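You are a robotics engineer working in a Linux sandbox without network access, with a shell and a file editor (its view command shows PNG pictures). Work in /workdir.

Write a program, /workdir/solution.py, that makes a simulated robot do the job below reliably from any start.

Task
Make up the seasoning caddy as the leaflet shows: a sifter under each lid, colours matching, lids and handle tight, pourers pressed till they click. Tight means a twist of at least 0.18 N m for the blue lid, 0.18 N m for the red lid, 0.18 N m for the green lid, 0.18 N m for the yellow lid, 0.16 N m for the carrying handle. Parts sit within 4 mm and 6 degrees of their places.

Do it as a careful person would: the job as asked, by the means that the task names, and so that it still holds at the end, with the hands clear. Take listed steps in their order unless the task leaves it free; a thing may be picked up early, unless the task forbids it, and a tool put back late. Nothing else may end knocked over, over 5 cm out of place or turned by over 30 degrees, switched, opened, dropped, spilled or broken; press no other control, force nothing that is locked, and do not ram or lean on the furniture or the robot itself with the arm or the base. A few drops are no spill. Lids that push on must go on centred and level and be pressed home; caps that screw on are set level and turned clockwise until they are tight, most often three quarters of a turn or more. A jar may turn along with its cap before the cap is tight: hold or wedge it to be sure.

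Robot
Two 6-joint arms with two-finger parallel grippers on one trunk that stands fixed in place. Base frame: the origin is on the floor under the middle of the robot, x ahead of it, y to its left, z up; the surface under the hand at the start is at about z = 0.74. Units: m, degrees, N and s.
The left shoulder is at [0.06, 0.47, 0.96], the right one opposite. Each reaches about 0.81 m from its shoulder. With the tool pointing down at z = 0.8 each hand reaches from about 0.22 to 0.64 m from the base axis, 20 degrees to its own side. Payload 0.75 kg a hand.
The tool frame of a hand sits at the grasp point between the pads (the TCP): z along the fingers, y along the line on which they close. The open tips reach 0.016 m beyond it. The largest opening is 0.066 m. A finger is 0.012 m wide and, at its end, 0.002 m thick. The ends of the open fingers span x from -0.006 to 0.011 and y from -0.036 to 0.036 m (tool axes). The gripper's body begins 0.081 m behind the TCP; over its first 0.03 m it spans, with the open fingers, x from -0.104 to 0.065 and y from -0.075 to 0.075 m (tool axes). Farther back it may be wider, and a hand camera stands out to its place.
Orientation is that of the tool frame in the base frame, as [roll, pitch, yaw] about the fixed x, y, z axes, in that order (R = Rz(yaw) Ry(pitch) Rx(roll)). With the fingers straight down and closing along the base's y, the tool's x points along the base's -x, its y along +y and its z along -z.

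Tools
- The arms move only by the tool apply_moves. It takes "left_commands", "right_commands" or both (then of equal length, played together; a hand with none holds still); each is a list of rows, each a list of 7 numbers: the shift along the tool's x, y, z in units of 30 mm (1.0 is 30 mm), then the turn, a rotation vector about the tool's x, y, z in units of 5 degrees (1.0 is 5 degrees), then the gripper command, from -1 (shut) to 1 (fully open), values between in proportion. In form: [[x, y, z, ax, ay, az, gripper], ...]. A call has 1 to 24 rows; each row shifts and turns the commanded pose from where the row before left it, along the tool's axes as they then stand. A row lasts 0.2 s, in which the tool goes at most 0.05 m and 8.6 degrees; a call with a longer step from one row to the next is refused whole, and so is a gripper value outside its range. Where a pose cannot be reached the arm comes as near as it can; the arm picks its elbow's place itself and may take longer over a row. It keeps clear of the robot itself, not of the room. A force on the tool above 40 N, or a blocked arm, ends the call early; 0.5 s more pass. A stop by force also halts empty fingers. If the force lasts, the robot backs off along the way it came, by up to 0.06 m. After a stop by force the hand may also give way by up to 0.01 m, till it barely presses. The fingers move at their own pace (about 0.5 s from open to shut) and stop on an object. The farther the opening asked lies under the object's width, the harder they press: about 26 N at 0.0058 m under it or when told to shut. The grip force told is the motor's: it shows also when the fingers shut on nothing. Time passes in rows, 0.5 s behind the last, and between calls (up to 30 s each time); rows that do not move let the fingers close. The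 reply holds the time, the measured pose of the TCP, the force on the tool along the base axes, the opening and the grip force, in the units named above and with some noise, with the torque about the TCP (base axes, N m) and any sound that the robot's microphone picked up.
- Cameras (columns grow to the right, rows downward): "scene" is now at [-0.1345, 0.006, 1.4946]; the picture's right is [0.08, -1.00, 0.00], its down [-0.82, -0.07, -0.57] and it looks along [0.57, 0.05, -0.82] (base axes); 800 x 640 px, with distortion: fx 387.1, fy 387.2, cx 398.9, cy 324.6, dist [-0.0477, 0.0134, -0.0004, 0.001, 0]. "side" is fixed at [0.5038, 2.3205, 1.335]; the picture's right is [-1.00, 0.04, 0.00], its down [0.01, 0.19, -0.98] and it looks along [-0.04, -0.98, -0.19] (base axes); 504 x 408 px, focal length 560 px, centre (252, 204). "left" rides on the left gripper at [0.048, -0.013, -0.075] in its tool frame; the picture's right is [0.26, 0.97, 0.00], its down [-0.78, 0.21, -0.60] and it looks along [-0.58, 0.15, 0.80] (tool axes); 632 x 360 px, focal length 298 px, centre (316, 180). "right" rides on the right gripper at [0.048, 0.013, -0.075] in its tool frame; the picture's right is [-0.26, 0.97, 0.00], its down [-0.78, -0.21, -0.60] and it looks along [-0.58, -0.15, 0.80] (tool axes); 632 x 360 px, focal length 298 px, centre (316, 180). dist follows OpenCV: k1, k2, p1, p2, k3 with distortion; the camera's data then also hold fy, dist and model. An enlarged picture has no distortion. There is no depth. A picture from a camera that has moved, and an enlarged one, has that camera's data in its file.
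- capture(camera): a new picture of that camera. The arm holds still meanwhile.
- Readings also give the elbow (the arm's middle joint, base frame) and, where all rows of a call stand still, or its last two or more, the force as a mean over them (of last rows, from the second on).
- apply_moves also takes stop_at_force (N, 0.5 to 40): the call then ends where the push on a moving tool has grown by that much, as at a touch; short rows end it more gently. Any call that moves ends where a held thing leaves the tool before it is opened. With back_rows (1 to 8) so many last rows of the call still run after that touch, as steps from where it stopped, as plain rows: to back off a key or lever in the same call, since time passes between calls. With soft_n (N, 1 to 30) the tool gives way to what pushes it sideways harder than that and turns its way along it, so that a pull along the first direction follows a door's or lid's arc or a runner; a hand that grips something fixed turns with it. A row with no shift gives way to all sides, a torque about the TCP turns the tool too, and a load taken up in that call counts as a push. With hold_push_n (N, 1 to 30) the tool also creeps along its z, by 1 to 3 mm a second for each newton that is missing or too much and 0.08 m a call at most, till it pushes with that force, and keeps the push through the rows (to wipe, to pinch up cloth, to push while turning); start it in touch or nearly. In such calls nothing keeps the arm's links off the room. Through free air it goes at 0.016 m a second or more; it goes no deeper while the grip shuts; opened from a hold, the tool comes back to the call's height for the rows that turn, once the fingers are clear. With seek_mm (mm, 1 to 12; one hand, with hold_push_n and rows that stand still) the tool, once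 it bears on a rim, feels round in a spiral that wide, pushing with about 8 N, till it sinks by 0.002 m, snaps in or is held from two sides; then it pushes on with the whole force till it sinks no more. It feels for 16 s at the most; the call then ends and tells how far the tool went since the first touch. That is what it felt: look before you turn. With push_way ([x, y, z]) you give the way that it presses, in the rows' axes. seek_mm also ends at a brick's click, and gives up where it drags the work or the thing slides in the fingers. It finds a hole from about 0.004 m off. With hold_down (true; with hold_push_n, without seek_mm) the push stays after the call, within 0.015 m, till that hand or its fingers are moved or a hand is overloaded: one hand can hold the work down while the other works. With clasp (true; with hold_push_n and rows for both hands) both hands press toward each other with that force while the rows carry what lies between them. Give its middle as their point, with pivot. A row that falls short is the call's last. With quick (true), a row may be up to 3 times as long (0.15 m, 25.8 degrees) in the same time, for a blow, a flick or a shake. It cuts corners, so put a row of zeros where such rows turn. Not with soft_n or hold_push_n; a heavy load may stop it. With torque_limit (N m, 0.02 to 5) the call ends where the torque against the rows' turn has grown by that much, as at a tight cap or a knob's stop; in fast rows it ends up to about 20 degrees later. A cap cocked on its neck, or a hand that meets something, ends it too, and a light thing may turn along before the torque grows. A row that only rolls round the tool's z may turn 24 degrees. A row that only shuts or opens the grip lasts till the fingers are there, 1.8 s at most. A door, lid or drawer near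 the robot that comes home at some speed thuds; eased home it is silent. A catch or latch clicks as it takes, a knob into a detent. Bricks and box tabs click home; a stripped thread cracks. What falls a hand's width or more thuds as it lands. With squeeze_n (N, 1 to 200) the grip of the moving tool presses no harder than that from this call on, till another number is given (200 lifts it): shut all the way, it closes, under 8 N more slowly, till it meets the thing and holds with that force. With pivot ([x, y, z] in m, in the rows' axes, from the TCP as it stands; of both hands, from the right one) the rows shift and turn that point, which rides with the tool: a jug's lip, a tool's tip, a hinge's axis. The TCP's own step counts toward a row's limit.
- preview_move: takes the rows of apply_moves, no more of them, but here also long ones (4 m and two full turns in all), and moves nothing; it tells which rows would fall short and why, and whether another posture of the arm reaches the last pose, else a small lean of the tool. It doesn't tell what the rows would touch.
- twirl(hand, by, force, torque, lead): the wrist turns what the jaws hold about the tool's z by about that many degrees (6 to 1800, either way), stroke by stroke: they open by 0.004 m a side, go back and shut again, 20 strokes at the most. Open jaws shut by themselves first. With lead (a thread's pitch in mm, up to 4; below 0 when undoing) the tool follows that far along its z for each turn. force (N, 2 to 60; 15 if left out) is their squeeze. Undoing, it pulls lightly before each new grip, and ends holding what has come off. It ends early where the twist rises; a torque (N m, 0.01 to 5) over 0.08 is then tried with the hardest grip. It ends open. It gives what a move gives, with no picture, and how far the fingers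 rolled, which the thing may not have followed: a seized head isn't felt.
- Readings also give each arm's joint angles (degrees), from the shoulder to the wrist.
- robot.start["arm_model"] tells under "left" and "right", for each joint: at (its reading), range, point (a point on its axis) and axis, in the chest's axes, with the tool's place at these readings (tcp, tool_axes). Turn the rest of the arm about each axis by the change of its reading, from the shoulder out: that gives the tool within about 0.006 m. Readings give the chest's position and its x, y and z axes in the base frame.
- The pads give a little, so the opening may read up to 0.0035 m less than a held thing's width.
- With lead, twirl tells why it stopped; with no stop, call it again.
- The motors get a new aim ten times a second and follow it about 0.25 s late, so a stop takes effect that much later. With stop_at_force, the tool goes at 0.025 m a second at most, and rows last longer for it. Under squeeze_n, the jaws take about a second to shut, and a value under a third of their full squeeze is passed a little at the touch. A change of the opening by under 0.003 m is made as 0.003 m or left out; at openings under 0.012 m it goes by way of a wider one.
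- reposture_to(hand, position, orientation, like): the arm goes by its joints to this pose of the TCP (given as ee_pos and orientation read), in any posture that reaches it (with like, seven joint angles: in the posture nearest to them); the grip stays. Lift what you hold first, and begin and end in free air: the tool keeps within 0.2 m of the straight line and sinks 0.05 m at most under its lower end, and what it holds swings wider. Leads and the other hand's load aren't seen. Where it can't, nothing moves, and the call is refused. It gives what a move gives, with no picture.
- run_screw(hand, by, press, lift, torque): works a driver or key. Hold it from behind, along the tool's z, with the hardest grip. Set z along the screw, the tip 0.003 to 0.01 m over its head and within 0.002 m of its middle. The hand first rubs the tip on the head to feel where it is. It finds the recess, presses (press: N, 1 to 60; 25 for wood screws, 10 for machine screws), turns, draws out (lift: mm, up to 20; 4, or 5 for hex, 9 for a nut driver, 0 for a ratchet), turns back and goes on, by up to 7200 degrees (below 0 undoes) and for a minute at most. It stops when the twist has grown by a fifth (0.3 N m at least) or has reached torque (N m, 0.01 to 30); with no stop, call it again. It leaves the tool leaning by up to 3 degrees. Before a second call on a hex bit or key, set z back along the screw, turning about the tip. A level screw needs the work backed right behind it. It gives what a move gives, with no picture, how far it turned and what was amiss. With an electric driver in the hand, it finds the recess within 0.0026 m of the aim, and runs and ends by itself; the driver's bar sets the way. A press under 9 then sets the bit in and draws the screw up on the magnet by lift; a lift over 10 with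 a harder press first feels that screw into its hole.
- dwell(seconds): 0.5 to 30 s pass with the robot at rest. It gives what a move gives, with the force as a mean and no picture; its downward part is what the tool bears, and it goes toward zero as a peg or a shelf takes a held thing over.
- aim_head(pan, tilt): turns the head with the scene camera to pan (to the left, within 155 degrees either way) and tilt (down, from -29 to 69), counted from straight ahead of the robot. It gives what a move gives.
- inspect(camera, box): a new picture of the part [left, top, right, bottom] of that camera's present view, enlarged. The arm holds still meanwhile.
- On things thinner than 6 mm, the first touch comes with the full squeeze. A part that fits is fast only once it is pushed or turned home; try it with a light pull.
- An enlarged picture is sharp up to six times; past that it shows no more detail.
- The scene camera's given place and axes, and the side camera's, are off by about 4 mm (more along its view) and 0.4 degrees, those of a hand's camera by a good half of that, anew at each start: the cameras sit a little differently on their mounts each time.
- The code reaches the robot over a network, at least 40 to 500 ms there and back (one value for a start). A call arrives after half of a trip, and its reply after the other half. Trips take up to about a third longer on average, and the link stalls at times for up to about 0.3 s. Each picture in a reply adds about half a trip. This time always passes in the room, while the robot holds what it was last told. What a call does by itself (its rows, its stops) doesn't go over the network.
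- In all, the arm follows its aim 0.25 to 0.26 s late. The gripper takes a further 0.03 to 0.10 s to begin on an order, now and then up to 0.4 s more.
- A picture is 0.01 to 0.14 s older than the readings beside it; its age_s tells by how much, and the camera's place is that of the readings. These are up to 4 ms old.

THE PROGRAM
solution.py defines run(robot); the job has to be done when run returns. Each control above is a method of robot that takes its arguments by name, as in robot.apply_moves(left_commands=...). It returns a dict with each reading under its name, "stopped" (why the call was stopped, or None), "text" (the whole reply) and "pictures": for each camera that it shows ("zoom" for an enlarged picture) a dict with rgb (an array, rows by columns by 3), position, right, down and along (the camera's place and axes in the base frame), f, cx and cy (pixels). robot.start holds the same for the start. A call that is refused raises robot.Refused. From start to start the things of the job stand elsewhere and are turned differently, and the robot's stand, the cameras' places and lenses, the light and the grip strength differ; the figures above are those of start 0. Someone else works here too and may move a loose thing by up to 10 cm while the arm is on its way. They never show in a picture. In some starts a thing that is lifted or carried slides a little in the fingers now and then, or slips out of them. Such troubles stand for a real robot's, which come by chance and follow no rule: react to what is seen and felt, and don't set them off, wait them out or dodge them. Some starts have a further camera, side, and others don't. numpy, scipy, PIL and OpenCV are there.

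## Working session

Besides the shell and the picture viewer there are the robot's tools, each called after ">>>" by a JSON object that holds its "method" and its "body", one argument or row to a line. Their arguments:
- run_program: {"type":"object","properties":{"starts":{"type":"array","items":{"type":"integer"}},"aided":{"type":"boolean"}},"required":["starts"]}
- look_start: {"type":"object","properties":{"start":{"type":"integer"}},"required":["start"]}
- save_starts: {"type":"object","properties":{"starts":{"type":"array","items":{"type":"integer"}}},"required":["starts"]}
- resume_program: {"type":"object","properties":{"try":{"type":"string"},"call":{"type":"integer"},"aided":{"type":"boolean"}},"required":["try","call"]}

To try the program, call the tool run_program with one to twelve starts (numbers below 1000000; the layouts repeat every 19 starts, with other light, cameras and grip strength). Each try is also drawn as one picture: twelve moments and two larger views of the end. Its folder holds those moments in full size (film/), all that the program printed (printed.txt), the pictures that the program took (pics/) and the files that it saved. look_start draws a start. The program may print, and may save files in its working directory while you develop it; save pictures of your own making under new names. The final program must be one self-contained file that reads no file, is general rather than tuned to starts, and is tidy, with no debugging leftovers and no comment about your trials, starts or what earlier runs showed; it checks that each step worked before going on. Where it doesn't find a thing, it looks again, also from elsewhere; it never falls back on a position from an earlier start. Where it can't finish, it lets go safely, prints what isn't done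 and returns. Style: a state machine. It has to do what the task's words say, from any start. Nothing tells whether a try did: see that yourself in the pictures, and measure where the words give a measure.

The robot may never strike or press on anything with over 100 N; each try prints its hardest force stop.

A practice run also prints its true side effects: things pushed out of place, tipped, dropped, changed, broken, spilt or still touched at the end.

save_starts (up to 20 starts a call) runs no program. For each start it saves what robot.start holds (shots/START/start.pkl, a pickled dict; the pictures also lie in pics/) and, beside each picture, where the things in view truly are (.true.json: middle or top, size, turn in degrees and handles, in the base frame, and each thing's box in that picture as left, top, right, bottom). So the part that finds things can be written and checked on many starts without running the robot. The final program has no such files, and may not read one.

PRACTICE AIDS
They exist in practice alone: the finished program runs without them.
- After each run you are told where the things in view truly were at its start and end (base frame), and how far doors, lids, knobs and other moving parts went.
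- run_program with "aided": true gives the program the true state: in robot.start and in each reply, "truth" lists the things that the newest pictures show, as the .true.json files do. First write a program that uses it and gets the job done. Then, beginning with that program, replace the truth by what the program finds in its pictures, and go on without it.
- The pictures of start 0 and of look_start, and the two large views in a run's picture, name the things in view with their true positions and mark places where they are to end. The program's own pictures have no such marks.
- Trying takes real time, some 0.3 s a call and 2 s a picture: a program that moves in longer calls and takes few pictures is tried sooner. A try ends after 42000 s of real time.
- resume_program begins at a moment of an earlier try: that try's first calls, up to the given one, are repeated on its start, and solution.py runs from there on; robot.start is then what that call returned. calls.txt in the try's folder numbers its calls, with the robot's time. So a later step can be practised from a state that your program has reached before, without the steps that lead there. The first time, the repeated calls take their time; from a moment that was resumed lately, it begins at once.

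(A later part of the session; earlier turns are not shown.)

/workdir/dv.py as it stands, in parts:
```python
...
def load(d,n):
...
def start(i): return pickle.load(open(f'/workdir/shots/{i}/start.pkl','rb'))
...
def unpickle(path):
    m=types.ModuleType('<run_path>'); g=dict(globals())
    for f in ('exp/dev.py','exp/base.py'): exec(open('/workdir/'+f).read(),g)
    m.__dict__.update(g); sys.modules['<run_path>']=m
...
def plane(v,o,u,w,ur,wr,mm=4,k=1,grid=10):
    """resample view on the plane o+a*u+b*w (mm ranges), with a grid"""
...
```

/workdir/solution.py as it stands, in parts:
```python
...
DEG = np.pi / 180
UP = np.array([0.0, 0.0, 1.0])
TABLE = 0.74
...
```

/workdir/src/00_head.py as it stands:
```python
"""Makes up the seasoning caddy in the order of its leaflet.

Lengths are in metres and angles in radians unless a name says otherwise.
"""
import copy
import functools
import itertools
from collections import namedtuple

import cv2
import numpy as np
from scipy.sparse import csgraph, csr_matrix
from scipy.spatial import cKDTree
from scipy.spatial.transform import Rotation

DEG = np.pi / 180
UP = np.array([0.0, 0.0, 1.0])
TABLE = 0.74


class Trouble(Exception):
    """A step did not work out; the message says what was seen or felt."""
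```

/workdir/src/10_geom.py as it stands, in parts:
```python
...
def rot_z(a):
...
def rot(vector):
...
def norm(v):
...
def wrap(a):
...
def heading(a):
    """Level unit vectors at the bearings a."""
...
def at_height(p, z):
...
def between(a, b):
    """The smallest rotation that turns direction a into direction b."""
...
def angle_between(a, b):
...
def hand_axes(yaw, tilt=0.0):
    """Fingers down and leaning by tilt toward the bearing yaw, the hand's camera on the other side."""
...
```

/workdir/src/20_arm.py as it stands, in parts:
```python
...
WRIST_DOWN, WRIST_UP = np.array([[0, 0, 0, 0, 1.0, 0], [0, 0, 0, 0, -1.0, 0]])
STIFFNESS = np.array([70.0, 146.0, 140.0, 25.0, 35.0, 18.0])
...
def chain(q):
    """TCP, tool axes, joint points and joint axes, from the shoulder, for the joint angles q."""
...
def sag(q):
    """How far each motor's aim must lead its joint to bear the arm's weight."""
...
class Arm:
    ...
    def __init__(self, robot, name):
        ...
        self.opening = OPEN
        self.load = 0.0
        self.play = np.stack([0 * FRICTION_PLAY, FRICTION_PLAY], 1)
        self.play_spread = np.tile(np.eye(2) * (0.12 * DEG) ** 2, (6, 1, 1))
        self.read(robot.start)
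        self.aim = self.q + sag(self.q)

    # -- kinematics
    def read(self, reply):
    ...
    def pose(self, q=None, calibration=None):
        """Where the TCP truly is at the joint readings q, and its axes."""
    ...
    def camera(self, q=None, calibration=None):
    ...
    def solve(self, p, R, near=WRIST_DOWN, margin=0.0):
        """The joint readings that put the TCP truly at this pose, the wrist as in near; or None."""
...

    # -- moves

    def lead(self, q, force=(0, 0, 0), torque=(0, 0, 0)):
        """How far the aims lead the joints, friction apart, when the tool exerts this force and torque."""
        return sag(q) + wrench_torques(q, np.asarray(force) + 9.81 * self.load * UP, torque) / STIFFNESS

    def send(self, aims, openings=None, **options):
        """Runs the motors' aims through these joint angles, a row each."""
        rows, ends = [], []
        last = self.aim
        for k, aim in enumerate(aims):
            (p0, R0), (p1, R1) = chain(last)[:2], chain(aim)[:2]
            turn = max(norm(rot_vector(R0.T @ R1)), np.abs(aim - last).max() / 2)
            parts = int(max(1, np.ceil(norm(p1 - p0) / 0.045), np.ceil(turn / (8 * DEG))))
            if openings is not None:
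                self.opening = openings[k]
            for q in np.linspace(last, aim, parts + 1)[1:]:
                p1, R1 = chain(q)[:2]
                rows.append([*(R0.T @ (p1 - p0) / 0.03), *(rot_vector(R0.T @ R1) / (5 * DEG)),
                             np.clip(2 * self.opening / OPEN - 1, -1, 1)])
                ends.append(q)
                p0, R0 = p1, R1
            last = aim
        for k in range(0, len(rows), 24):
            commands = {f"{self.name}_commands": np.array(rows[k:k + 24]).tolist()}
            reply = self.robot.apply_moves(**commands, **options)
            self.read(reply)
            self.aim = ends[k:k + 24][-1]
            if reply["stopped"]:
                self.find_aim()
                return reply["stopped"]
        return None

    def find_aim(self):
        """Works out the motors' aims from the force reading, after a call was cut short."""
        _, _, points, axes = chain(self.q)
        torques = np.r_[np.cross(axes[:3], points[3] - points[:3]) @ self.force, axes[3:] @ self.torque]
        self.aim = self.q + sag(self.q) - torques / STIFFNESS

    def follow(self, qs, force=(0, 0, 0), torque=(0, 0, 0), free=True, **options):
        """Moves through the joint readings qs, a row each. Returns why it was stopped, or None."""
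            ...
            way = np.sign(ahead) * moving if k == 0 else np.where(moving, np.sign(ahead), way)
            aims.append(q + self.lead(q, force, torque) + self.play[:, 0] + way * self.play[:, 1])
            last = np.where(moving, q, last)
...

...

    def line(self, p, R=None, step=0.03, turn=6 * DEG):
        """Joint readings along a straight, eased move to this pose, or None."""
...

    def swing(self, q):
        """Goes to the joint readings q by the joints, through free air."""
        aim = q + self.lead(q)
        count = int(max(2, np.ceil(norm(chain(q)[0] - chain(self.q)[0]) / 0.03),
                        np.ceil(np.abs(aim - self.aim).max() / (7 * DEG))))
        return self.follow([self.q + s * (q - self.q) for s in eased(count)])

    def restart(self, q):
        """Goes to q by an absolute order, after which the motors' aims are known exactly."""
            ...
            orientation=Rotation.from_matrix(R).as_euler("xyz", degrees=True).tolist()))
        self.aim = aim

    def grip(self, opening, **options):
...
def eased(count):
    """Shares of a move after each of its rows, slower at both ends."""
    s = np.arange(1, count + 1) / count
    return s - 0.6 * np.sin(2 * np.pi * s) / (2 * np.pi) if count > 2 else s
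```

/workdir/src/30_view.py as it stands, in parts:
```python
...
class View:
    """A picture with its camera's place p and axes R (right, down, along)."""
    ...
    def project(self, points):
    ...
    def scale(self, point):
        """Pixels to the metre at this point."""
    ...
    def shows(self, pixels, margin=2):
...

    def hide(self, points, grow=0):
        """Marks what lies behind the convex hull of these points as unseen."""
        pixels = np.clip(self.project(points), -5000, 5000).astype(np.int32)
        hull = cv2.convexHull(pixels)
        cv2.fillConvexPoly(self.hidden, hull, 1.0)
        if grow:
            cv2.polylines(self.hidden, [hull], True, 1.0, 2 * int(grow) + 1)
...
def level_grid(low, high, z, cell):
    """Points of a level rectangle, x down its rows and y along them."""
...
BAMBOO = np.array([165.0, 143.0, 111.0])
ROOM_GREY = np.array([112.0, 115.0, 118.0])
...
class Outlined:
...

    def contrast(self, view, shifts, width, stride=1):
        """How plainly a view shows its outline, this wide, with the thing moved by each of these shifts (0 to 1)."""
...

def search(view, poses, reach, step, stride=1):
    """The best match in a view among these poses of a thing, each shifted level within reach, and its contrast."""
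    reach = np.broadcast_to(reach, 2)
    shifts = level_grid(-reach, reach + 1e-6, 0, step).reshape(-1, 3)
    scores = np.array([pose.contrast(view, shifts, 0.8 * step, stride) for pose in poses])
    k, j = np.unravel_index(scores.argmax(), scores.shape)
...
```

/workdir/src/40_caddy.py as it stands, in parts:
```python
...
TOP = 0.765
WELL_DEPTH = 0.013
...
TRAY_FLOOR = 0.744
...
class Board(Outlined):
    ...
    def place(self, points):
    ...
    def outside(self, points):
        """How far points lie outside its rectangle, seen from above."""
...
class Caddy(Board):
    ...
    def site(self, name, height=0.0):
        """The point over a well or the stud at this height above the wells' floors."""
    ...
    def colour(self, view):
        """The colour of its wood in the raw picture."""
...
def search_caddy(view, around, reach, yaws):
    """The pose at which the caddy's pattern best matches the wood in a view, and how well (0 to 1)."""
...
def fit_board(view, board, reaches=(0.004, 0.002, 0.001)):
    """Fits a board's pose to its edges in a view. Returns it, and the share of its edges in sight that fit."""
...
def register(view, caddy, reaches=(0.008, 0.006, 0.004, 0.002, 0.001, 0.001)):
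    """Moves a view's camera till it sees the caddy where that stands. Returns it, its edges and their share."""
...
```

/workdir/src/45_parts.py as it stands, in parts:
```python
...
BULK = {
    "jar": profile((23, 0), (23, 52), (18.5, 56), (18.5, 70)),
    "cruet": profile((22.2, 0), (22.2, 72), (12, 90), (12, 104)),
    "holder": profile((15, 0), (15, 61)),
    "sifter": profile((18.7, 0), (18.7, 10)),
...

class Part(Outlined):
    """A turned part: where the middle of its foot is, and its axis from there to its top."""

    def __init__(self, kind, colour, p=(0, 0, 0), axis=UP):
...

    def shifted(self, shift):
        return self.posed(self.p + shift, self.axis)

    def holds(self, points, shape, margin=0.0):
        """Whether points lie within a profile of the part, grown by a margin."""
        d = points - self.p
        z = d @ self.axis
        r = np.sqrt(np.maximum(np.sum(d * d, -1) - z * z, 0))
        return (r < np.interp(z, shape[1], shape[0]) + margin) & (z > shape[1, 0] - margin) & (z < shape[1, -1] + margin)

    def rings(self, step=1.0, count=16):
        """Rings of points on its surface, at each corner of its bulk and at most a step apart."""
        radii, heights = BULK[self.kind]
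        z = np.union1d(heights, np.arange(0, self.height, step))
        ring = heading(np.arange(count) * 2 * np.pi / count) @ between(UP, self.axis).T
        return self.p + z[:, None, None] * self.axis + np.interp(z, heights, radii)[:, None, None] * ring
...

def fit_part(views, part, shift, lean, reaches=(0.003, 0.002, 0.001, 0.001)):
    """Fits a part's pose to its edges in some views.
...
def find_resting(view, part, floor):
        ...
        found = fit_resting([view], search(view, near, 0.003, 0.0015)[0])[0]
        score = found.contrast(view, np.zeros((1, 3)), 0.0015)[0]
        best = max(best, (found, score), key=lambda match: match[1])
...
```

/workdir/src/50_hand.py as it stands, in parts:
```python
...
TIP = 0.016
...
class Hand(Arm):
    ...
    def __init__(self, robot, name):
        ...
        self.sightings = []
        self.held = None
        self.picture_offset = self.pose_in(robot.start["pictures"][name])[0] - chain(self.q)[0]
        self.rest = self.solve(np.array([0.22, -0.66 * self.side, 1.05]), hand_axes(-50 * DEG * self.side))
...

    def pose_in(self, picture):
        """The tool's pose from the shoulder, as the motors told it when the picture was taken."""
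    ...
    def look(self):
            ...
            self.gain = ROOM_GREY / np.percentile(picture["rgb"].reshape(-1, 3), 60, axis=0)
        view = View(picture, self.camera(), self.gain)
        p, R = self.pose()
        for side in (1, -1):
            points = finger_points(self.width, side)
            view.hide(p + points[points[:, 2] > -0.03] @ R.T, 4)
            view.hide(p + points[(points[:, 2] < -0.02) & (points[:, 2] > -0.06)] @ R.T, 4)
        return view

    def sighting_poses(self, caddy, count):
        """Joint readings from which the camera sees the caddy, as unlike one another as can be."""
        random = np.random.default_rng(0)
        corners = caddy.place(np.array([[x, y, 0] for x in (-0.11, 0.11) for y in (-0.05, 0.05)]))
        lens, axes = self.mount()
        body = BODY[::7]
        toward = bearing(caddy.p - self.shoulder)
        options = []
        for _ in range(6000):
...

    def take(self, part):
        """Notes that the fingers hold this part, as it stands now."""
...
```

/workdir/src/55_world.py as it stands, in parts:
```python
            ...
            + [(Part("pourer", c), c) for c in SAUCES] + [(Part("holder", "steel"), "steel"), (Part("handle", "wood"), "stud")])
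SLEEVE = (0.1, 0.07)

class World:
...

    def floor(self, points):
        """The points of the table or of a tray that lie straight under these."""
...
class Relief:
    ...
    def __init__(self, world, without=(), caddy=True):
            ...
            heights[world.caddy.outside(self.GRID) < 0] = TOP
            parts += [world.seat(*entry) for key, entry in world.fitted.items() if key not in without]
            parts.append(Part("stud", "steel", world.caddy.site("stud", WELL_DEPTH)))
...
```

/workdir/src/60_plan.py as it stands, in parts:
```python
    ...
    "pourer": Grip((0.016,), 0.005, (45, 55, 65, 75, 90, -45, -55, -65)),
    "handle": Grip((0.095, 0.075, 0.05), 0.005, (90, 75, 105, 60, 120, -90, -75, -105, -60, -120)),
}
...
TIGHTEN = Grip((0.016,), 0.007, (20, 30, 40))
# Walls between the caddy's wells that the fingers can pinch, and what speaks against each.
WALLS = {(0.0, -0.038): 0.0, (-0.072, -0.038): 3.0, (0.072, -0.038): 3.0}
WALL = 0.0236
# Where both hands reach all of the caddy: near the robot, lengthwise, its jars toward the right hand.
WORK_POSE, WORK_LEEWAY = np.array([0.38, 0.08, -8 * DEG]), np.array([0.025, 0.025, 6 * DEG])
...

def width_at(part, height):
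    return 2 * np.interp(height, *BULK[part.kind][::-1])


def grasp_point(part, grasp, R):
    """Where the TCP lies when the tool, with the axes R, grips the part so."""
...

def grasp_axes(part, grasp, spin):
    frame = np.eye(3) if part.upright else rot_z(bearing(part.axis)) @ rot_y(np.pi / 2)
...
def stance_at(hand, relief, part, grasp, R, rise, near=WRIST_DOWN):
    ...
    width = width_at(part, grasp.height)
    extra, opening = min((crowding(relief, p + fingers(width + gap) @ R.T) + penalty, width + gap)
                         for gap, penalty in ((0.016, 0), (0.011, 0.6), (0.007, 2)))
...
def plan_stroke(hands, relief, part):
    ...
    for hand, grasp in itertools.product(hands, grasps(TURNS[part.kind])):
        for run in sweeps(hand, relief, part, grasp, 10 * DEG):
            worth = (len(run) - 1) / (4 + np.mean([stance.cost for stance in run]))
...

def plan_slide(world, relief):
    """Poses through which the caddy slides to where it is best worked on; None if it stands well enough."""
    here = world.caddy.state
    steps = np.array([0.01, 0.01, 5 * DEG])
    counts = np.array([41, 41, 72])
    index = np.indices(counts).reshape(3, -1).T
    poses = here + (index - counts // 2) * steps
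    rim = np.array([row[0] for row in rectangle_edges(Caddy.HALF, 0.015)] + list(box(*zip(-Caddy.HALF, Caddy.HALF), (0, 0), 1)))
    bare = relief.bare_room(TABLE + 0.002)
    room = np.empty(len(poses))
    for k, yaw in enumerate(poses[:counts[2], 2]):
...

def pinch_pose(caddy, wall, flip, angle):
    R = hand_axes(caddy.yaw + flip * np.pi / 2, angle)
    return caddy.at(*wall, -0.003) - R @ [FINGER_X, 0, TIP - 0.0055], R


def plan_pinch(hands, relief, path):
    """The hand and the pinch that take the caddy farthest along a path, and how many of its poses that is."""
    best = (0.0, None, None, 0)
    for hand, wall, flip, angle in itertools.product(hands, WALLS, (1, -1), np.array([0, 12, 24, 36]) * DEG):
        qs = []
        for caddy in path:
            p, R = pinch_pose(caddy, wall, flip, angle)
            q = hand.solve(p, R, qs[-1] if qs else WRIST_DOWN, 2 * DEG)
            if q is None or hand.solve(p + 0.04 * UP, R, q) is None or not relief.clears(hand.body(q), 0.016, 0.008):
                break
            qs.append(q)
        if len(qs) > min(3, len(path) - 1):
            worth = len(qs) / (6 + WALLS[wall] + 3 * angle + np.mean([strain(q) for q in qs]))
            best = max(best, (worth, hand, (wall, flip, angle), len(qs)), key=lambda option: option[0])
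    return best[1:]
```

```bash
cd /workdir && python3 - <<'EOF'
s=open('src/30_view.py').read()
a=s.index("def search(view, poses")
s=s[:a]+'''def level_shifts(reach, step):
    reach = np.broadcast_to(reach, 2)
    return level_grid(-reach, reach + 1e-6, 0, step).reshape(-1, 3)


def search(view, poses, reach, step, stride=1, plane=np.eye(3)):
    """The best match in a view among these poses of a thing, and its contrast.

    Each pose is shifted within reach along the first two axes of plane.
    """
    shifts = level_shifts(reach, step) @ plane.T
    scores = np.array([pose.contrast(view, shifts, 0.8 * step, stride) for pose in poses])
    k, j = np.unravel_index(scores.argmax(), scores.shape)
    return poses[k].shifted(shifts[j]), scores[k, j]
'''
s=s.replace('''def level_shifts(reach, step):
    reach = np.broadcast_to(reach, 2)
    return level_grid(-reach, reach + 1e-6, 0, step).reshape(-1, 3)


''','').replace("    shifts = level_shifts(reach, step) @ plane.T\n","    reach = np.broadcast_to(reach, 2)\n    shifts = level_grid(-reach, reach + 1e-6, 0, step).reshape(-1, 3) @ plane.T\n")
s=s.replace('''    def hide(self, points, grow=0):''','''    def without(self, parts):
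        """The same view with these parts, and what lies behind them, marked as unseen."""
        view = copy.copy(self)
        view.hidden = self.hidden.copy()
        for part in parts:
            part.hide_in(view)
        return view

    def hide(self, points, grow=0):''')
s=s.replace('''    def hide(self, points, grow=0):
        """Marks what lies behind the convex hull of these points as unseen."""
''','''    def hide(self, points, grow=0):
        """Marks what lies behind the convex hull of these points as unseen."""
        points = points[(points - self.p) @ self.R[:, 2] > 0.01]
        if len(points) < 3:
            return
''')
s=s.replace('''    def contrast(self, view, shifts, width, stride=1):''','''    def plainness(self, view):
        """How plainly a view shows its outline just where it is (0 to 1)."""
        return self.contrast(view, np.zeros((1, 3)), min(0.0015, 2.5 / view.scale(self.p)))[0]

    def contrast(self, view, shifts, width, stride=1):''')
open('src/30_view.py','w').write(s)

s=open('src/45_parts.py').read()
s=s.replace("score = found.contrast(view, np.zeros((1, 3)), 0.0015)[0]","score = found.plainness(view)")
s=s.replace('''    def shifted(self, shift):
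        return self.posed(self.p + shift, self.axis)
''','''    def shifted(self, shift):
        return self.posed(self.p + shift, self.axis)

    def turned(self, R, height):
        """The same part turned about the point at this height on its axis."""
        return self.posed(self.at(height), R @ self.axis, height)

    def into(self, p, R):
        """The same part in the frame at p with the axes R."""
        return self.posed((self.p - p) @ R, self.axis @ R)

    def out_of(self, p, R):
        """The same part, which is given in the frame at p with the axes R, in the base frame."""
        return self.posed(p + R @ self.p, R @ self.axis)
''')
open('src/45_parts.py','w').write(s)

s=open('src/50_hand.py').read()
a=s.index("    def take(self, part):")
s=s[:a]+'''    # -- moves

    def run(self, qs, **options):
        """Follows these joint readings to their end."""
        if qs is None:
            raise Trouble(f"the {self.name} hand cannot reach")
        stopped = self.follow(qs, **options)
        if stopped:
            raise Trouble(f"the {self.name} hand was stopped: {stopped}")

    def move(self, p, R=None, **options):
        self.run(self.line(p, R), **options)

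    def rise(self, height):
        """Goes straight up by this height, or as much of it as the arm reaches."""
        for share in (1.0, 0.75, 0.5, 0.25):
            qs = self.line(self.pose()[0] + share * height * UP)
            if qs:
                return self.run(qs)

    def close_on(self, width, **options):
        """Shuts the fingers, and checks that they have met something of this width."""
        self.grip(0.0, **options)
        if not width - 0.0045 < self.width < width + 0.002:
            raise Trouble(f"the {self.name} hand's fingers stopped at {1000 * self.width:.1f} mm, not {1000 * width:.1f}")

    def release(self, opening):
        self.held = None
        self.grip(opening)

    # -- what it holds

    def take(self, part, grasp):
        """Closes the fingers on a part; they draw it to the middle between them."""
        self.close_on(width_at(part, grasp.height))
        held = part.into(*self.pose())
        self.held = held.posed(held.at(grasp.height) * [1, 0, 1], held.axis * [1, 0, 1], grasp.height)
        self.grasp = grasp

    def carried(self, pose=None):
        """The held part, where it is with the tool at this pose."""
        return self.held.out_of(*(pose or self.pose()))

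    def check_load(self):
        if self.width < width_at(self.held, self.grasp.height) - 0.008:
            raise Trouble(f"the {self.held} has left the {self.name} hand")

    def see_load(self, view):
        """Finds out from a view how the held part now lies in the fingers."""
        self.check_load()
        p, R = self.pose()
        shift, lean = R * [0.003, 0.0007, 0.003], R * [1.5 * DEG, 4 * DEG, 1.5 * DEG]
        part = fit_part([view], self.carried(), shift, lean)[0]
        if part.plainness(view) < PLAIN_IN_HAND:
            poses = [self.carried().turned(rot(angle * DEG * R[:, 1]), self.grasp.height) for angle in range(-24, 25, 3)]
            slid = fit_part([view], search(view, poses, 0.018, 0.0015, plane=R[:, [0, 2, 1]])[0], shift, lean)[0]
            part = max(part, slid, key=lambda match: match.plainness(view))
        if part.plainness(view) < PLAIN:
            raise Trouble(f"the {self.held} is not made out in the {self.name} hand")
        self.held = part.into(p, R)

    def placing(self, foot, near, axis=UP):
        """The tool pose nearest to the axes `near` that puts the held part's foot there, along this axis."""
        R = between(near @ self.held.axis, axis) @ near
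        return foot - R @ self.held.p, R
'''
s=s.replace("        self.held = None\n        self.picture_offset","        self.held = self.grasp = None\n        self.picture_offset")
s=s.replace("    def pose_in(self, picture):","    # -- camera\n\n    def pose_in(self, picture):")
open('src/50_hand.py','w').write(s)

s=open('src/45_parts.py').read()
s=s.replace('''def fit_part(views''','''def width_at(part, height):
    return 2 * np.interp(height, *BULK[part.kind][::-1])


def fit_part(views''',1)
s=s.replace('''

class Part(Outlined):''','''# The contrast from which a part counts as seen, and from which a held part surely has not slid.
PLAIN, PLAIN_IN_HAND = 0.42, 0.55


class Part(Outlined):''',1)
open('src/45_parts.py','w').write(s)

s=open('src/60_plan.py').read()
s=s.replace('''def width_at(part, height):
    return 2 * np.interp(height, *BULK[part.kind][::-1])


''','')
s=s.replace('"handle": Grip((0.095, 0.075, 0.05), 0.005,','"handle": Grip((0.095, 0.108, 0.08, 0.065, 0.05, 0.035), 0.004,')
s=s.replace("extra, opening = min((crowding(relief, p + fingers(width + gap) @ R.T) + penalty, width + gap)","extra, opening = min((crowding(relief, p + fingers(width + gap) @ R.T + 0.001 * UP) + penalty, width + gap)")
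open('src/60_plan.py','w').write(s)

s=open('src/55_world.py').read()
a=s.index("SLEEVE = "); b=s.index("    def floor(self")
s=s[:a]+'''# How each kind of part is seated: on which other kind, and the height of its foot over the wells' floors
# where it enters its seat, where it rests in it, and where it is home.
Seat = namedtuple("Seat", "base entry rest home")
SEATS = {
    "jar": Seat(None, WELL_DEPTH, 0.0, 0.0),
    "cruet": Seat(None, WELL_DEPTH, 0.0, 0.0),
    "holder": Seat(None, WELL_DEPTH, 0.0, 0.0),
    "sifter": Seat("jar", 0.070, 0.064, 0.064),
    "lid": Seat("jar", 0.074, 0.060, 0.0536),
    "pourer": Seat("cruet", 0.104, 0.098, 0.0937),
    "handle": Seat(None, 0.030, 0.021, 0.015),
}
SLEEVE = (0.097, 0.069)


class World:
    """What stands on the table: the boards, the loose parts, and the parts on the caddy."""

    def __init__(self, caddy):
        self.caddy = caddy
        self.leaflet = self.edge = None
        self.trays = {}
        self.loose = []
        self.missing = [part for part, _ in ASSEMBLY]
        self.fitted = {}

    def fit(self, part, site):
        self.fitted[part.kind, site] = part.into(self.caddy.p, self.caddy.R)

    def on_caddy(self, kind, site):
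        return self.fitted[kind, site].out_of(self.caddy.p, self.caddy.R)

    def seat(self, part, site, height):
        """A part upright over its seat, with its foot at this height over the wells' floors."""
        point, base = self.caddy.site(site, height), SEATS[part.kind].base
        return part.posed(at_height(self.on_caddy(base, site).p, point[2]) if base else point)

    def sleeve(self):
        return Part("sleeve", "steel", at_height(self.trays["right"].at(*SLEEVE), TRAY_FLOOR))

    def parts(self):
        return self.loose + [self.on_caddy(*key) for key in self.fitted]

    def before(self, part, eye):
        """The parts beside this one that lie nearer to an eye."""
        return [other for other in self.parts()
                if norm((other.middle - part.middle)[:2]) > 0.015 and norm(other.middle - eye) < norm(part.middle - eye)]

'''+s[b:]
s=s.replace("parts += [world.seat(*entry) for key, entry in world.fitted.items() if key not in without]","parts += [world.on_caddy(*key) for key in world.fitted if key not in without]")
open('src/55_world.py','w').write(s)
EOF
cat > src/70_eye.py <<'EOF'


# ---------------------------------------------------------------- the scene camera

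WORK_AREA = np.array([0.47, 0.07])
SIDES = {"left": 1, "right": -1}
USUAL_SIDE = {"jar": "left", "cruet": "left", "pourer": "left", "holder": "left",
              "sifter": "right", "lid": "right", "handle": "right"}


def turned(kind, x, y, degrees):
    return [kind(x, y, angle * DEG) for angle in degrees]


def fit_caddy(world, view, covering=(), reaches=(0.004, 0.002, 0.001)):
    """The caddy fitted to a view, starting from where it was; None if it is not there."""
    caddy, share = fit_board(view.without([*world.parts(), *covering]), world.caddy, reaches)
    return caddy if share > 0.65 else None


def follow_caddy(world, view, covering=()):
    """Brings the caddy's pose up to date from a view. False if it is not made out there."""
    last = world.caddy
    found = fit_caddy(world, view, covering)
    if found is None:
        world.caddy = search_caddy(view.without(covering), last.p, 0.13, last.yaw + np.arange(-60, 61, 2) * DEG)[0]
        found = fit_caddy(world, view, covering, (0.008, 0.006, 0.004, 0.002, 0.001))
    world.caddy = found or last
    return found is not None


def refind(world, view, part, reach):
    """A resting part as a view shows it, within reach of where it was; None if it is not there."""
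    view = view.without(world.before(part, view.p))
    turns = [0] if part.upright else range(-8, 9, 4) if part.kind == "handle" else range(-30, 31, 10)
    near = search(view, [part.turned(rot_z(turn * DEG), part.height / 2) for turn in turns], reach, 0.0015)[0]
    found = fit_resting([view], near)[0]
    return found if found.plainness(view) > PLAIN else None


def find_missing(world, view, parts, around, reach):
    """Looks for these missing parts on the floor round a point, and notes those that the view shows."""
    view = view.without(world.parts())
    view.hide(world.caddy.place(box(*zip(-Caddy.HALF, Caddy.HALF), (TABLE - TOP, 0), 1)), 2)
    view.hide(world.leaflet.edges(view.p)[0][0], 3)
    floor = world.floor(level_grid(around[:2] - reach, around[:2] + reach, TABLE, 0.003).reshape(-1, 3))
    floor = floor[world.caddy.outside(floor) > 0.005]
    for part in parts:
        for other in world.loose:
            floor = floor[~other.holds(floor + 0.008 * UP, BULK[other.kind], 0.008)]
        matches = [find_resting(view, part, floor)]
        if part.kind == "handle":
            standing = fit_part([view], part.posed(world.sleeve().p), 0.003 * np.eye(3), np.diag([2, 2, 0]) * DEG,
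                                (0.005, 0.003, 0.002, 0.001))[0]
            matches.append((standing, standing.plainness(view)))
        found, plainness = max(matches, key=lambda match: match[1])
        if plainness > PLAIN:
            found.hide_in(view)
            world.missing.remove(part)
            world.loose.append(found)


class Eye:
    """The scene camera, set right by its first view of the caddy."""

    def __init__(self, robot):
        self.robot = robot
        self.wide = self.pose = self.gain = None

    def tile(self, xs, ys, zs=(TABLE, TABLE)):
        """An enlarged view of a box."""
        pixels = self.wide.project(box(xs, ys, zs, 1))
        frame = [*np.maximum(pixels.min(0), 0), *np.minimum(pixels.max(0), self.wide.size)]
        picture = self.robot.inspect(camera="scene", box=[float(v) for v in frame])["pictures"]["zoom"]
        return View(picture, self.pose, self.gain)

    def middle(self, y):
        return self.tile((0.2, 0.76), (y - 0.22, y + 0.22))

    def beside(self, y):
        return self.tile((0.25, 0.7), (y - 0.21, y + 0.21), (TABLE, TABLE + 0.06))

    def find_caddy(self):
        for pan in (8, -10, 26):
            self.robot.aim_head(pan=pan, tilt=50)
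            picture = self.robot.capture(camera="scene")["pictures"]["scene"]
            self.pose, self.wide = None, View(picture, gain=ROOM_GREY / np.median(picture["rgb"].reshape(-1, 3), 0))
            caddy = search_caddy(self.wide, WORK_AREA, 0.25, np.arange(0, 360, 3) * DEG)[0]
            self.gain = BAMBOO / caddy.colour(self.wide)
            view = self.middle(caddy.p[1])
            caddy = fit_board(view, caddy, (0.008, 0.006, 0.004, 0.002))[0]
            view, _, share = register(view, caddy)
            if share > 0.7:
                self.pose = view.p, view.R
                self.wide = View(picture, self.pose, self.gain)
                return caddy
        raise Trouble("the caddy is nowhere to be seen")

    def first_survey(self):
        """Finds the caddy, the trays, the leaflet and the table's edge."""
        world = World(self.find_caddy())
        for side, sign in SIDES.items():
            y = world.caddy.p[1] + 0.31 * sign
            view = self.beside(y)
            world.trays[side] = fit_board(view, search(view, turned(Tray, 0.48, y, range(-8, 9, 2)), 0.09, 0.005, 2)[0])[0]
        x, y = np.mean([tray.p[:2] for tray in world.trays.values()], 0)
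        leaflet = search(self.wide, turned(Leaflet, x + 0.2, y, range(-12, 13, 2)), (0.12, 0.15), 0.007)[0]
        world.leaflet = fit_board(self.wide, leaflet, (0.008, 0.005))[0]
        world.edge = search(self.wide, turned(TableEdge, x - 0.22, y, np.arange(-3, 3.1, 0.5)), (0.06, 0), 0.003)[0]
        return world

    def survey(self, world, sides):
        """Brings the caddy and the loose parts on these sides of it up to date."""
        y = np.mean([tray.p[1] for tray in world.trays.values()])
        areas = {side: (self.beside(world.trays[side].p[1]), world.trays[side].p) for side in sides}
        areas["middle"] = self.middle(y), np.array([WORK_AREA[0], y])
        if not follow_caddy(world, areas["middle"][0]):
            raise Trouble("the caddy is not made out")
        for part in sorted(world.loose, key=lambda part: part.p[0]):
            view, centre = min(areas.values(), key=lambda area: abs(area[1][1] - part.p[1]))
            if abs(centre[1] - part.p[1]) < 0.21:
                world.loose.remove(part)
                found = refind(world, view, part, 0.006)
                (world.loose if found else world.missing).append(found or part)
        for usual in (True, False):
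            for side, (view, centre) in areas.items():
                parts = [part for part in world.missing if (USUAL_SIDE[part.kind] == side) == usual]
                find_missing(world, view, sorted(parts, key=lambda part: list(USUAL_SIDE).index(part.kind)), centre, 0.25)
EOF
```

```text
(no output)
```

```bash
cd /workdir && python3 - <<'EOF'
s=open('src/60_plan.py').read()
s=s.replace('''# Walls between the caddy's wells that the fingers can pinch, and what speaks against each.
WALLS = {(0.0, -0.038): 0.0, (-0.072, -0.038): 3.0, (0.072, -0.038): 3.0}
WALL = 0.0236
''','''# Walls beside the caddy's wells that the fingers can pinch: middle, direction and thickness.
Wall = namedtuple("Wall", "x y yaw width")
WALLS = [Wall(x, -0.038, 90 * DEG, 0.0236) for x in (0.0, -0.072, 0.072)] + [Wall(0.05, 0.0656, 0.0, 0.0188)]
''')
a=s.index("def pinch_pose(")
s=s[:a]+'''def pinch_pose(caddy, wall, flip, angle):
    R = hand_axes(caddy.yaw + wall.yaw + flip, angle)
    return caddy.at(wall.x, wall.y, -0.003) - R @ [FINGER_X, 0, TIP - 0.0055], R


def plan_pinch(world, hands, path):
    """The hand and the pinch that take the caddy farthest along a path, and how many of its poses that is."""
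    around, loaded = Relief(world, caddy=False), Relief(world)
    best = (0.0, None, None, 0)
    for hand, wall, flip, angle in itertools.product(hands, WALLS, (0, np.pi), np.array([0, 12, 24, 36]) * DEG):
        qs = []
        for caddy in path:
            p, R = pinch_pose(caddy, wall, flip, angle)
            q = hand.solve(p, R, qs[-1] if qs else WRIST_DOWN, 2 * DEG)
            if q is None or hand.solve(p + 0.04 * UP, R, q) is None or not around.clears(hand.body(q), 0.016, 0.008):
                break
            qs.append(q)
        if len(qs) > min(3, len(path) - 1) and loaded.clears(hand.points(qs[0], wall.width + 0.016) + 0.012 * UP, 0.004):
            worth = len(qs) / (4 + 50 * np.hypot(wall.x, wall.y) + 3 * angle + np.mean([strain(q) for q in qs]))
            best = max(best, (worth, hand, (wall, flip, angle), len(qs)), key=lambda option: option[0])
    return best[1:]
'''
s=s.replace("def plan_slide(world, relief):","def plan_slide(world):").replace("    bare = relief.bare_room(TABLE + 0.002)\n","    relief = Relief(world, caddy=False)\n    bare = relief.bare_room(TABLE + 0.002)\n")
s=s.replace("    here = world.caddy.state\n","    here = world.caddy.state\n    if work_cost(world, *here) < 1.5:\n        return None\n")
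s=s.replace("for run in sweeps(hand, relief, part, grasp, 10 * DEG):","for run in sweeps(hand, relief, part, grasp, 7.5 * DEG):")
s=s.replace("def grasp_axes(",'''def clearance(part, stance):
    """How far a hand must rise from a stance for its fingertips to be well over the part."""
    top = part.height if part.upright else 2 * part.radius
    return top - (stance.grasp.height if part.upright else part.radius) + 0.026


def grasp_axes(''')
open('src/60_plan.py','w').write(s)
s=open('src/00_head.py').read()
s=s.replace("from collections import namedtuple","from collections import Counter, namedtuple")
open('src/00_head.py','w').write(s)
EOF
cat > src/80_job.py <<'EOF'


# ---------------------------------------------------------------- the job

PITCH = 0.003
SCREW_PUSH = 9.0
# The twist that ends the tightening, with a reserve over the 0.18 N m that are asked.
TIGHT = 0.25
# Where a part is tried again when it has met the rim of its seat.
RETRY_OFFSETS = [np.zeros(3), np.zeros(3), *(0.0013 * heading(np.array([0, 180, 90, 270]) * DEG))]
ATTEMPTS = 6


class Job:
    """The state machine. Each state is a method that does its work and returns the next state."""

    def __init__(self, robot):
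        self.robot = robot
        self.hands = [Hand(robot, side) for side in SIDES]
        self.eye = Eye(robot)
        self.world = None
        self.steps = list(ASSEMBLY)
        self.hand = self.source = None
        self.slides = 0
        self.failures = Counter()

    def run(self, state):
        while state:
            try:
                state = state()
            except (Trouble, self.robot.Refused) as trouble:
                print(f"{self.doing()}: {trouble}")
                self.failures[len(self.steps)] += 1
                state = self.recover

    def doing(self):
        if not self.steps:
            return "last check"
        part, site = self.steps[0]
        return f"sifter on the {site} jar" if part.kind == "sifter" else str(part)

    # -- moves that mind the room

    def other(self, hand):
        return self.hands[hand is self.hands[0]]

    def travel(self, hand, q, opening=None):
        """Takes a hand over everything to these joint readings."""
        hand.opening = opening or hand.opening
        other = self.other(hand)
        route = None if q is None else plan_route(hand, Relief(self.world), hand.q, q, max(hand.opening, hand.width),
                                                  other.points(other.q, other.width))
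        if route is None:
            raise Trouble(f"no free way for the {hand.name} hand")
        hand.run([q for a, b in itertools.pairwise(route) for q in joint_steps(a, b)])

    def hover(self, stance, height):
        """Takes the open hand to this height over a stance, and returns what it sees there."""
        self.travel(stance.hand, raised(stance.hand, stance.q, stance.p[2] + height), stance.opening)
        return self.look(stance.hand)

    def look(self, hand):
        view, other = hand.look(), self.other(hand)
        if not other.parked():
            other.hide_in(view)
        return view

    def park(self):
        for hand in sorted(self.hands, key=lambda hand: -hand.pose()[0][2]):
            if not hand.parked():
                self.travel(hand, hand.rest)
            if not hand.aim_known:
                hand.restart(hand.rest)

    def stack(self, site):
        """The keys of the parts that are fitted at a site."""
        return [key for key in self.world.fitted if key[1] == site]

    def see_caddy(self, hand, view):
        """Brings the caddy's pose up to date from a hand's view. Returns how far its corners have moved."""
        last = self.world.caddy
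        if not follow_caddy(self.world, view, [hand.carried()] if hand.held else []):
            raise Trouble(f"the {hand.name} camera does not make out the caddy")
        return norm(self.world.caddy.p - last.p) + 0.15 * abs(wrap(self.world.caddy.yaw - last.yaw))

    def see_seated(self, view, part, site):
        """The part as a view shows it near the pose given, and how far it is off that pose, sideways and up."""
        view = view.without(self.world.before(part, view.p))
        found = fit_part([view], part, np.diag([0.0015, 0.0015, 0.003]), np.diag([1, 1, 0]) * DEG,
                         (0.005, 0.003, 0.002, 0.001, 0.001))[0]
        if found.plainness(view) < PLAIN:
            raise Trouble(f"the {part} is not seen on its seat")
        return found

    # -- states

    def set_up(self):
        for hand in self.hands:
            hand.restart(hand.rest)
        self.world = self.eye.first_survey()
        self.eye.survey(self.world, SIDES)
        for hand in self.hands:
            for q in hand.sighting_poses(self.world.caddy, 8):
                hand.swing(q)
                hand.sight(self.world.caddy)
            hand.swing(hand.rest)
            if len(hand.sightings) < 6 or hand.refit() > 0.6:
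                raise Trouble(f"the {hand.name} hand's views of the caddy do not agree")
        return self.survey

    def survey(self):
        self.park()
        if not self.steps:
            return self.finish
        part, site = self.steps[0]
        self.eye.survey(self.world, SIDES if self.world.missing else [USUAL_SIDE[part.kind]])
        if (part.kind, site) in self.world.fitted:
            return self.fasten
        return self.slide

    def slide(self):
        """Draws the caddy to where both hands can work on it."""
        path = plan_slide(self.world) if self.slides < 8 else None
        hand, pinch, count = plan_pinch(self.world, self.hands, path) if path else (None, None, 0)
        if hand is None:
            return self.fetch
        self.slides += 1
        self.hand, wall = hand, pinch[0]
        p, R = pinch_pose(path[0], *pinch)
        view = self.hover(Stance(0, hand, None, p, R, hand.solve(p, R), wall.width + 0.016), 0.04)
        if self.see_caddy(hand, view) > 0.008:
            raise Trouble("the caddy has moved")
        p, R = pinch_pose(self.world.caddy, *pinch)
        hand.move(p + 0.02 * UP, R)
        hand.move(p, R, step=0.008)
        hand.close_on(wall.width)
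        poses = [pinch_pose(caddy, *pinch) for caddy in path[1:count]]
        hand.run(hand.path(poses), free=False)
        hand.release(wall.width + 0.016)
        self.world.caddy = path[count - 1]
        hand.rise(0.04)
        return self.survey

    def candidates(self):
        """The loose parts that would do for the present step."""
        wanted = self.steps[0][0]
        return [part for part in self.world.loose if (part.kind, part.colour) == (wanted.kind, wanted.colour)]

    def fetch(self):
        wanted, site = self.steps[0]
        parts = self.candidates()
        if not parts:
            raise Trouble("it is nowhere to be seen")
        target = self.world.seat(wanted, site, SEATS[wanted.kind].rest)
        plans = [(plan_transfer(self.hands, Relief(self.world, [part]), part, target), part) for part in parts]
        plans = [(*plan, part) for plan, part in plans if plan]
        if not plans:
            raise Trouble("no hand can bring it")
        _, pick, _, part = min(plans, key=lambda plan: plan[0])
        self.pick(part, pick)
        return self.place

    def pick(self, part, stance):
        self.hand = hand = stance.hand
        found = refind(self.world, self.hover(stance, clearance(part, stance)), part, 0.009)
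        if found is None:
            raise Trouble(f"the {hand.name} camera does not see it where it was")
        R = between(part.axis, found.axis) @ stance.R
        p = grasp_point(found, stance.grasp, R)
        hand.move(p + min(clearance(part, stance), 0.04) * UP, R)
        hand.move(p + 0.008 * UP, R, step=0.015)
        hand.move(p, R)
        hand.take(found, stance.grasp)
        self.world.loose.remove(part)
        self.source = stance, found
        hand.rise(0.04)
        hand.check_load()

    def place(self):
        hand, (part, site) = self.hand, self.steps[0]
        seat = SEATS[part.kind]
        for _ in range(3):
            options = stances(hand, Relief(self.world), self.world.seat(part, site, seat.rest), hand.grasp, 0.035)
            if not options:
                raise Trouble(f"the {hand.name} hand cannot reach its seat")
            stance = min(options, key=lambda stance: stance.cost + 0.2 * norm(stance.q - hand.q))
            p, R = hand.placing(self.world.seat(part, site, seat.entry + 0.016).p, stance.R)
            self.travel(hand, hand.solve(p, R, stance.q))
            view = self.look(hand)
            hand.see_load(view)
            if self.see_caddy(hand, view) < 0.008:
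                break
        else:
            raise Trouble("the caddy keeps moving")
        self.insert(hand, stance.R)
        seated = hand.carried()
        hand.release(stance.opening)
        self.world.missing.append(part)
        hand.rise(clearance(seated, stance))
        view = self.look(hand)
        self.see_caddy(hand, view)
        place = self.world.seat(part, site, seat.rest)
        found = self.see_seated(view, place, site)
        self.world.missing.remove(part)
        if norm((found.p - place.p)[:2]) > 0.003 or found.p[2] > place.p[2] + 0.003 or found.axis[2] < np.cos(5 * DEG):
            self.world.loose.append(found)
            raise Trouble("it does not sit in its seat")
        self.world.fit(part.posed(at_height((found.middle + seated.middle) / 2, place.p[2])), site)
        return self.fasten

    def insert(self, hand, near):
        """Lowers the held part into its seat, trying again where it meets the rim."""
        part, site = self.steps[0]
        seat = SEATS[part.kind]

        def lower(height, offset, **options):
            hand.move(*hand.placing(self.world.seat(part, site, height).p + offset, near), **options)
            return hand.carried().p[2] - self.world.caddy.site(site)[2]

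        for offset in RETRY_OFFSETS:
            lower(seat.entry + 0.007, offset)
            view = self.look(hand)
            hand.see_load(view)
            self.see_caddy(hand, view)
            lower(seat.entry + 0.003, offset)
            if lower(seat.rest - 0.003, offset, step=0.005, free=False) < (seat.entry + seat.rest) / 2:
                return
            lower(seat.entry + 0.014, offset, free=False)
        raise Trouble("it does not go into its seat")

    def fasten(self):
        kind = self.steps[0][0].kind
        return {"lid": self.screw, "handle": self.screw, "pourer": self.press}.get(kind, self.step_done)

    def step_done(self):
        print(f"{self.doing()}: done")
        self.steps.pop(0)
        return self.survey

    def screw(self):
        raise Trouble("todo")

    def press(self):
        raise Trouble("todo")

    def recover(self):
        return None

    def finish(self):
        return None
EOF
python3 - <<'EOF'
s=open('/workdir/src/20_arm.py').read()
a=s.index("    def swing(self, q):"); b=s.index("    def restart(")
s=s[:a]+'''    def swing(self, q):
        """Goes to the joint readings q by the joints, through free air."""
        return self.follow(joint_steps(self.q, q))

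'''+s[b:]
s=s.replace("        self.aim = aim\n","        self.aim, self.aim_known = aim, True\n").replace("        self.aim = self.q + sag(self.q)\n","        self.aim, self.aim_known = self.q + sag(self.q), False\n").replace("        self.aim = self.q + sag(self.q) - torques / STIFFNESS","        self.aim, self.aim_known = self.q + sag(self.q) - torques / STIFFNESS, False")
s+='''

def joint_steps(a, b):
    """Joint readings along an eased move from a to b, a row each."""
    rows = max(norm(chain(b)[0] - chain(a)[0]) / 0.027, np.abs(b - a).max() / (5 * DEG))
    return [a + s * (b - a) for s in eased(int(np.ceil(rows)))]
'''
s=s.replace("    s = np.arange(1, count + 1) / count\n","    s = np.linspace(0, 1, count + 1)[1:]\n")
s=s.replace("        self.load = 0.0\n","").replace("np.asarray(force) + 9.81 * self.load * UP, torque)","force, torque)")
open('/workdir/src/20_arm.py','w').write(s)
s=open('/workdir/src/50_hand.py').read()
s=s.replace('''    def move(self, p, R=None, **options):
        self.run(self.line(p, R), **options)
''','''    def move(self, p, R=None, step=0.03, **options):
        self.run(self.line(p, R, step), **options)

    def parked(self):
        return np.abs(self.q - self.rest).max() < 5 * DEG
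''')
s=s.replace('''        if qs is None:
            raise Trouble(f"the {self.name} hand cannot reach")
        stopped = self.follow(qs, **options)''','''        if qs is None:
            raise Trouble(f"the {self.name} hand cannot reach")
        stopped = qs and self.follow(qs, **options)''')
s=s.replace('''        view = View(picture, self.camera(), self.gain)
        p, R = self.pose()
        for side in (1, -1):
            points = finger_points(self.width, side)
            view.hide(p + points[points[:, 2] > -0.03] @ R.T, 4)
            view.hide(p + points[(points[:, 2] < -0.02) & (points[:, 2] > -0.06)] @ R.T, 4)
        return view
''','''        view = View(picture, self.camera(), self.gain)
        self.hide_fingers(view)
        return view

    def hide_fingers(self, view):
        p, R = self.pose()
        for side in (1, -1):
            points = finger_points(self.width, side)
            view.hide(p + points[points[:, 2] > -0.03] @ R.T, 4)
            view.hide(p + points[(points[:, 2] < -0.02) & (points[:, 2] > -0.06)] @ R.T, 4)

    def hide_in(self, view):
        p, R = self.pose()
        self.hide_fingers(view)
        view.hide(p + BODY[BODY[:, 2] > -0.15] @ R.T, 4)
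''')
open('/workdir/src/50_hand.py','w').write(s)
EOF
cat > exp/dev.py <<'EOF'
import pickle, time, sys, types, os, glob
from PIL import Image
np.set_printoptions(precision=2,suppress=True,linewidth=200)
class Proxy:
    def __init__(s,robot): s.attach(robot); s.n=0; s.start=dict(robot.start); s.t=0
    def attach(s,robot): s.__dict__['robot']=robot; s.Refused=robot.Refused
    def __getstate__(s): return dict(n=s.n,t=s.t,start={k:v for k,v in s.start.items() if k!='pictures'})
    def __setstate__(s,d): s.__dict__.update(d)
    def __getattr__(s,name):
        f=getattr(s.__dict__['robot'],name)
        def call(**k):
            s.n+=1; r=f(**k); s.last=r; s.t=r.get('t',s.t)
            odd=[l for l in r['text'].split('\n') if l and not l.startswith(('left','right','t:','chest','head','truth','mean'))] if name in('apply_moves','dwell') else []
            if odd: log('TEXT',str(odd)[:300])
            return r
        return call
def _register():
    m=types.ModuleType(__name__); m.__dict__.update(globals()); sys.modules[__name__]=m
_LOG=open('dev.log','a') if 'runs' in os.getcwd() else sys.stdout
JOB=[None]
def log(*a): print('[%d %.0fs]'%(JOB[0].robot.n,JOB[0].robot.t) if JOB[0] else '',*a,file=_LOG,flush=True)
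def checkpoint(job,name=''):
    _register(); keep=[h.sightings for h in job.hands]
    for h in job.hands: h.sightings=[]
    pickle.dump(job,open(f'ck_{job.robot.n}.pkl','wb')); log('checkpoint',name)
    for h,k in zip(job.hands,keep): h.sightings=k
def restore(robot,run,n):
    _register(); job=pickle.load(open(glob.glob(f'/workdir/runs/{run}*/ck_{n}.pkl')[0],'rb')); job.robot.attach(robot); JOB[0]=job; return job
def dump(name,obj):
    _register(); pickle.dump(obj,open(name+'.pkl','wb'))
def truth_now(job,*names):
    T=job.robot.capture(camera='scene').get('truth') or []
    for t in T:
        if any(n in t['name'] for n in names): log('   truth',t['name'],t['centre'],t['yaw'],t['tilt'])
def shot(tag,v,*parts):
    im=np.ascontiguousarray(np.clip(v.rgb*(1-.35*v.hidden[...,None]),0,255).astype(np.uint8))
    for p in parts:
        for g in p.edges(v.p):
            for u in v.project(g[0]):
                if np.all(np.abs(u)<5000): cv2.circle(im,(int(round(u[0])),int(round(u[1]))),1,(255,0,255),-1)
    cv2.putText(im,'%d %s'%(JOB[0].robot.n,tag),(5,20),0,.6,(255,255,0),2)
    Image.fromarray(im).save('v_%04d_%s.jpg'%(JOB[0].robot.n,tag),quality=88)
def _wrap(owner,name,after):
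    f=owner[name] if isinstance(owner,dict) else getattr(owner,name)
    def g(*a,**k):
        before=after(None,*a,pre=True)
        try: r=f(*a,**k)
        except Trouble as e: after(e,*a,pre=before); raise
        after(r,*a,pre=before); return r
    g.__name__=name
    if isinstance(owner,dict): owner[name]=g
    else: setattr(owner,name,g)
def _see_load(r,h,v,pre):
    if pre is True: return h.held
    log('  load',h.held,'shift',(h.held.p-pre.p)*1e3,'axis',(h.held.axis-pre.axis)/DEG,'plain %.2f'%h.carried().plainness(v),'w %.1f'%(h.width*1e3),r or ''); shot('load',v,h.carried())
def _refind(r,w,v,part,reach,pre):
    if pre is True: return 0
    if v.size[0]==632:
        log('  refind',part,*((((r.middle-part.middle)*1e3),'turn %.0f'%(angle_between(r.axis,part.axis)/DEG),'plain %.2f'%r.plainness(v.without(w.before(r,v.p)))) if r else ('NONE',))); shot('refind',v,r or part)
    elif r is None: log('  scene lost',part,part.p)
def _follow(r,w,v,*a,pre):
    if pre is True: return w.caddy
    d=(w.caddy.state-pre.state)*[1e3,1e3,1/DEG]
    if not r or np.abs(d).max()>1 or v.size[0]!=632: log('  caddy','hand' if v.size[0]==632 else 'scene',r,d,w.caddy.state*[1e3,1e3,1/DEG])
    if not r: shot('nocaddy',v.without([*w.parts(),*(a[0] if a else [])]),w.caddy)
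def _seated(r,job,v,part,*a,pre):
    if pre is True: return 0
    ok=isinstance(r,Part); log('  seated',part,*(((r.p-part.p)*1e3,r.axis[:2]/DEG,'plain %.2f'%r.plainness(v.without(job.world.before(r,v.p)))) if ok else (r,))); shot('seated',v,r if ok else part)
def _move(r,h,p,*a,pre):
    if pre is True: return 0
    if VERBOSE: log('    move',h.name,'err',(h.pose()[0]-p)*1e3,'F',h.force,('foot z %.1f'%((h.carried().p[2]-TOP+WELL_DEPTH)*1e3)) if h.held else '')
VERBOSE=True
_wrap(Hand,'see_load',_see_load); _wrap(globals(),'refind',_refind); _wrap(globals(),'follow_caddy',_follow); _wrap(Job,'see_seated',_seated); _wrap(Hand,'move',_move)
def drive(job,state,until=lambda job,state:False):
    while state and not until(job,state):
        name=state.__name__
        if name in('fetch','place','screw','press','tighten','hand_over','slide','recover'): checkpoint(job,name+' '+job.doing())
        t0=time.process_time()
        try: state=state()
        except (Trouble,job.robot.Refused) as trouble:
            log('TROUBLE',name,job.doing(),trouble); print(f'{job.doing()}: {trouble}'); job.failures[len(job.steps)]+=1; state=job.recover
    return state
def begin(robot):
    job=Job(Proxy(robot)); JOB[0]=job; return job
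def only(job,*keys): job.steps=[(p,s) for p,s in ASSEMBLY if (p.kind,s) in keys or p.kind in keys]
EOF
cat > exp/e20.py <<'EOF'
def run(robot):
    job=begin(robot); only(job,('cruet','black'),'holder')
    drive(job,job.set_up)
    log([ (len(h.sightings),h.refit()) for h in job.hands]); checkpoint(job,'end')
EOF
python3 build.py exp/dev.py exp/e20.py && sed -i "s/for f in ('exp\/dev.py','exp\/base.py')/for f in ('exp\/dev.py',)/" dv.py && python3 -c "import dv"
```

```text
(no output)
```

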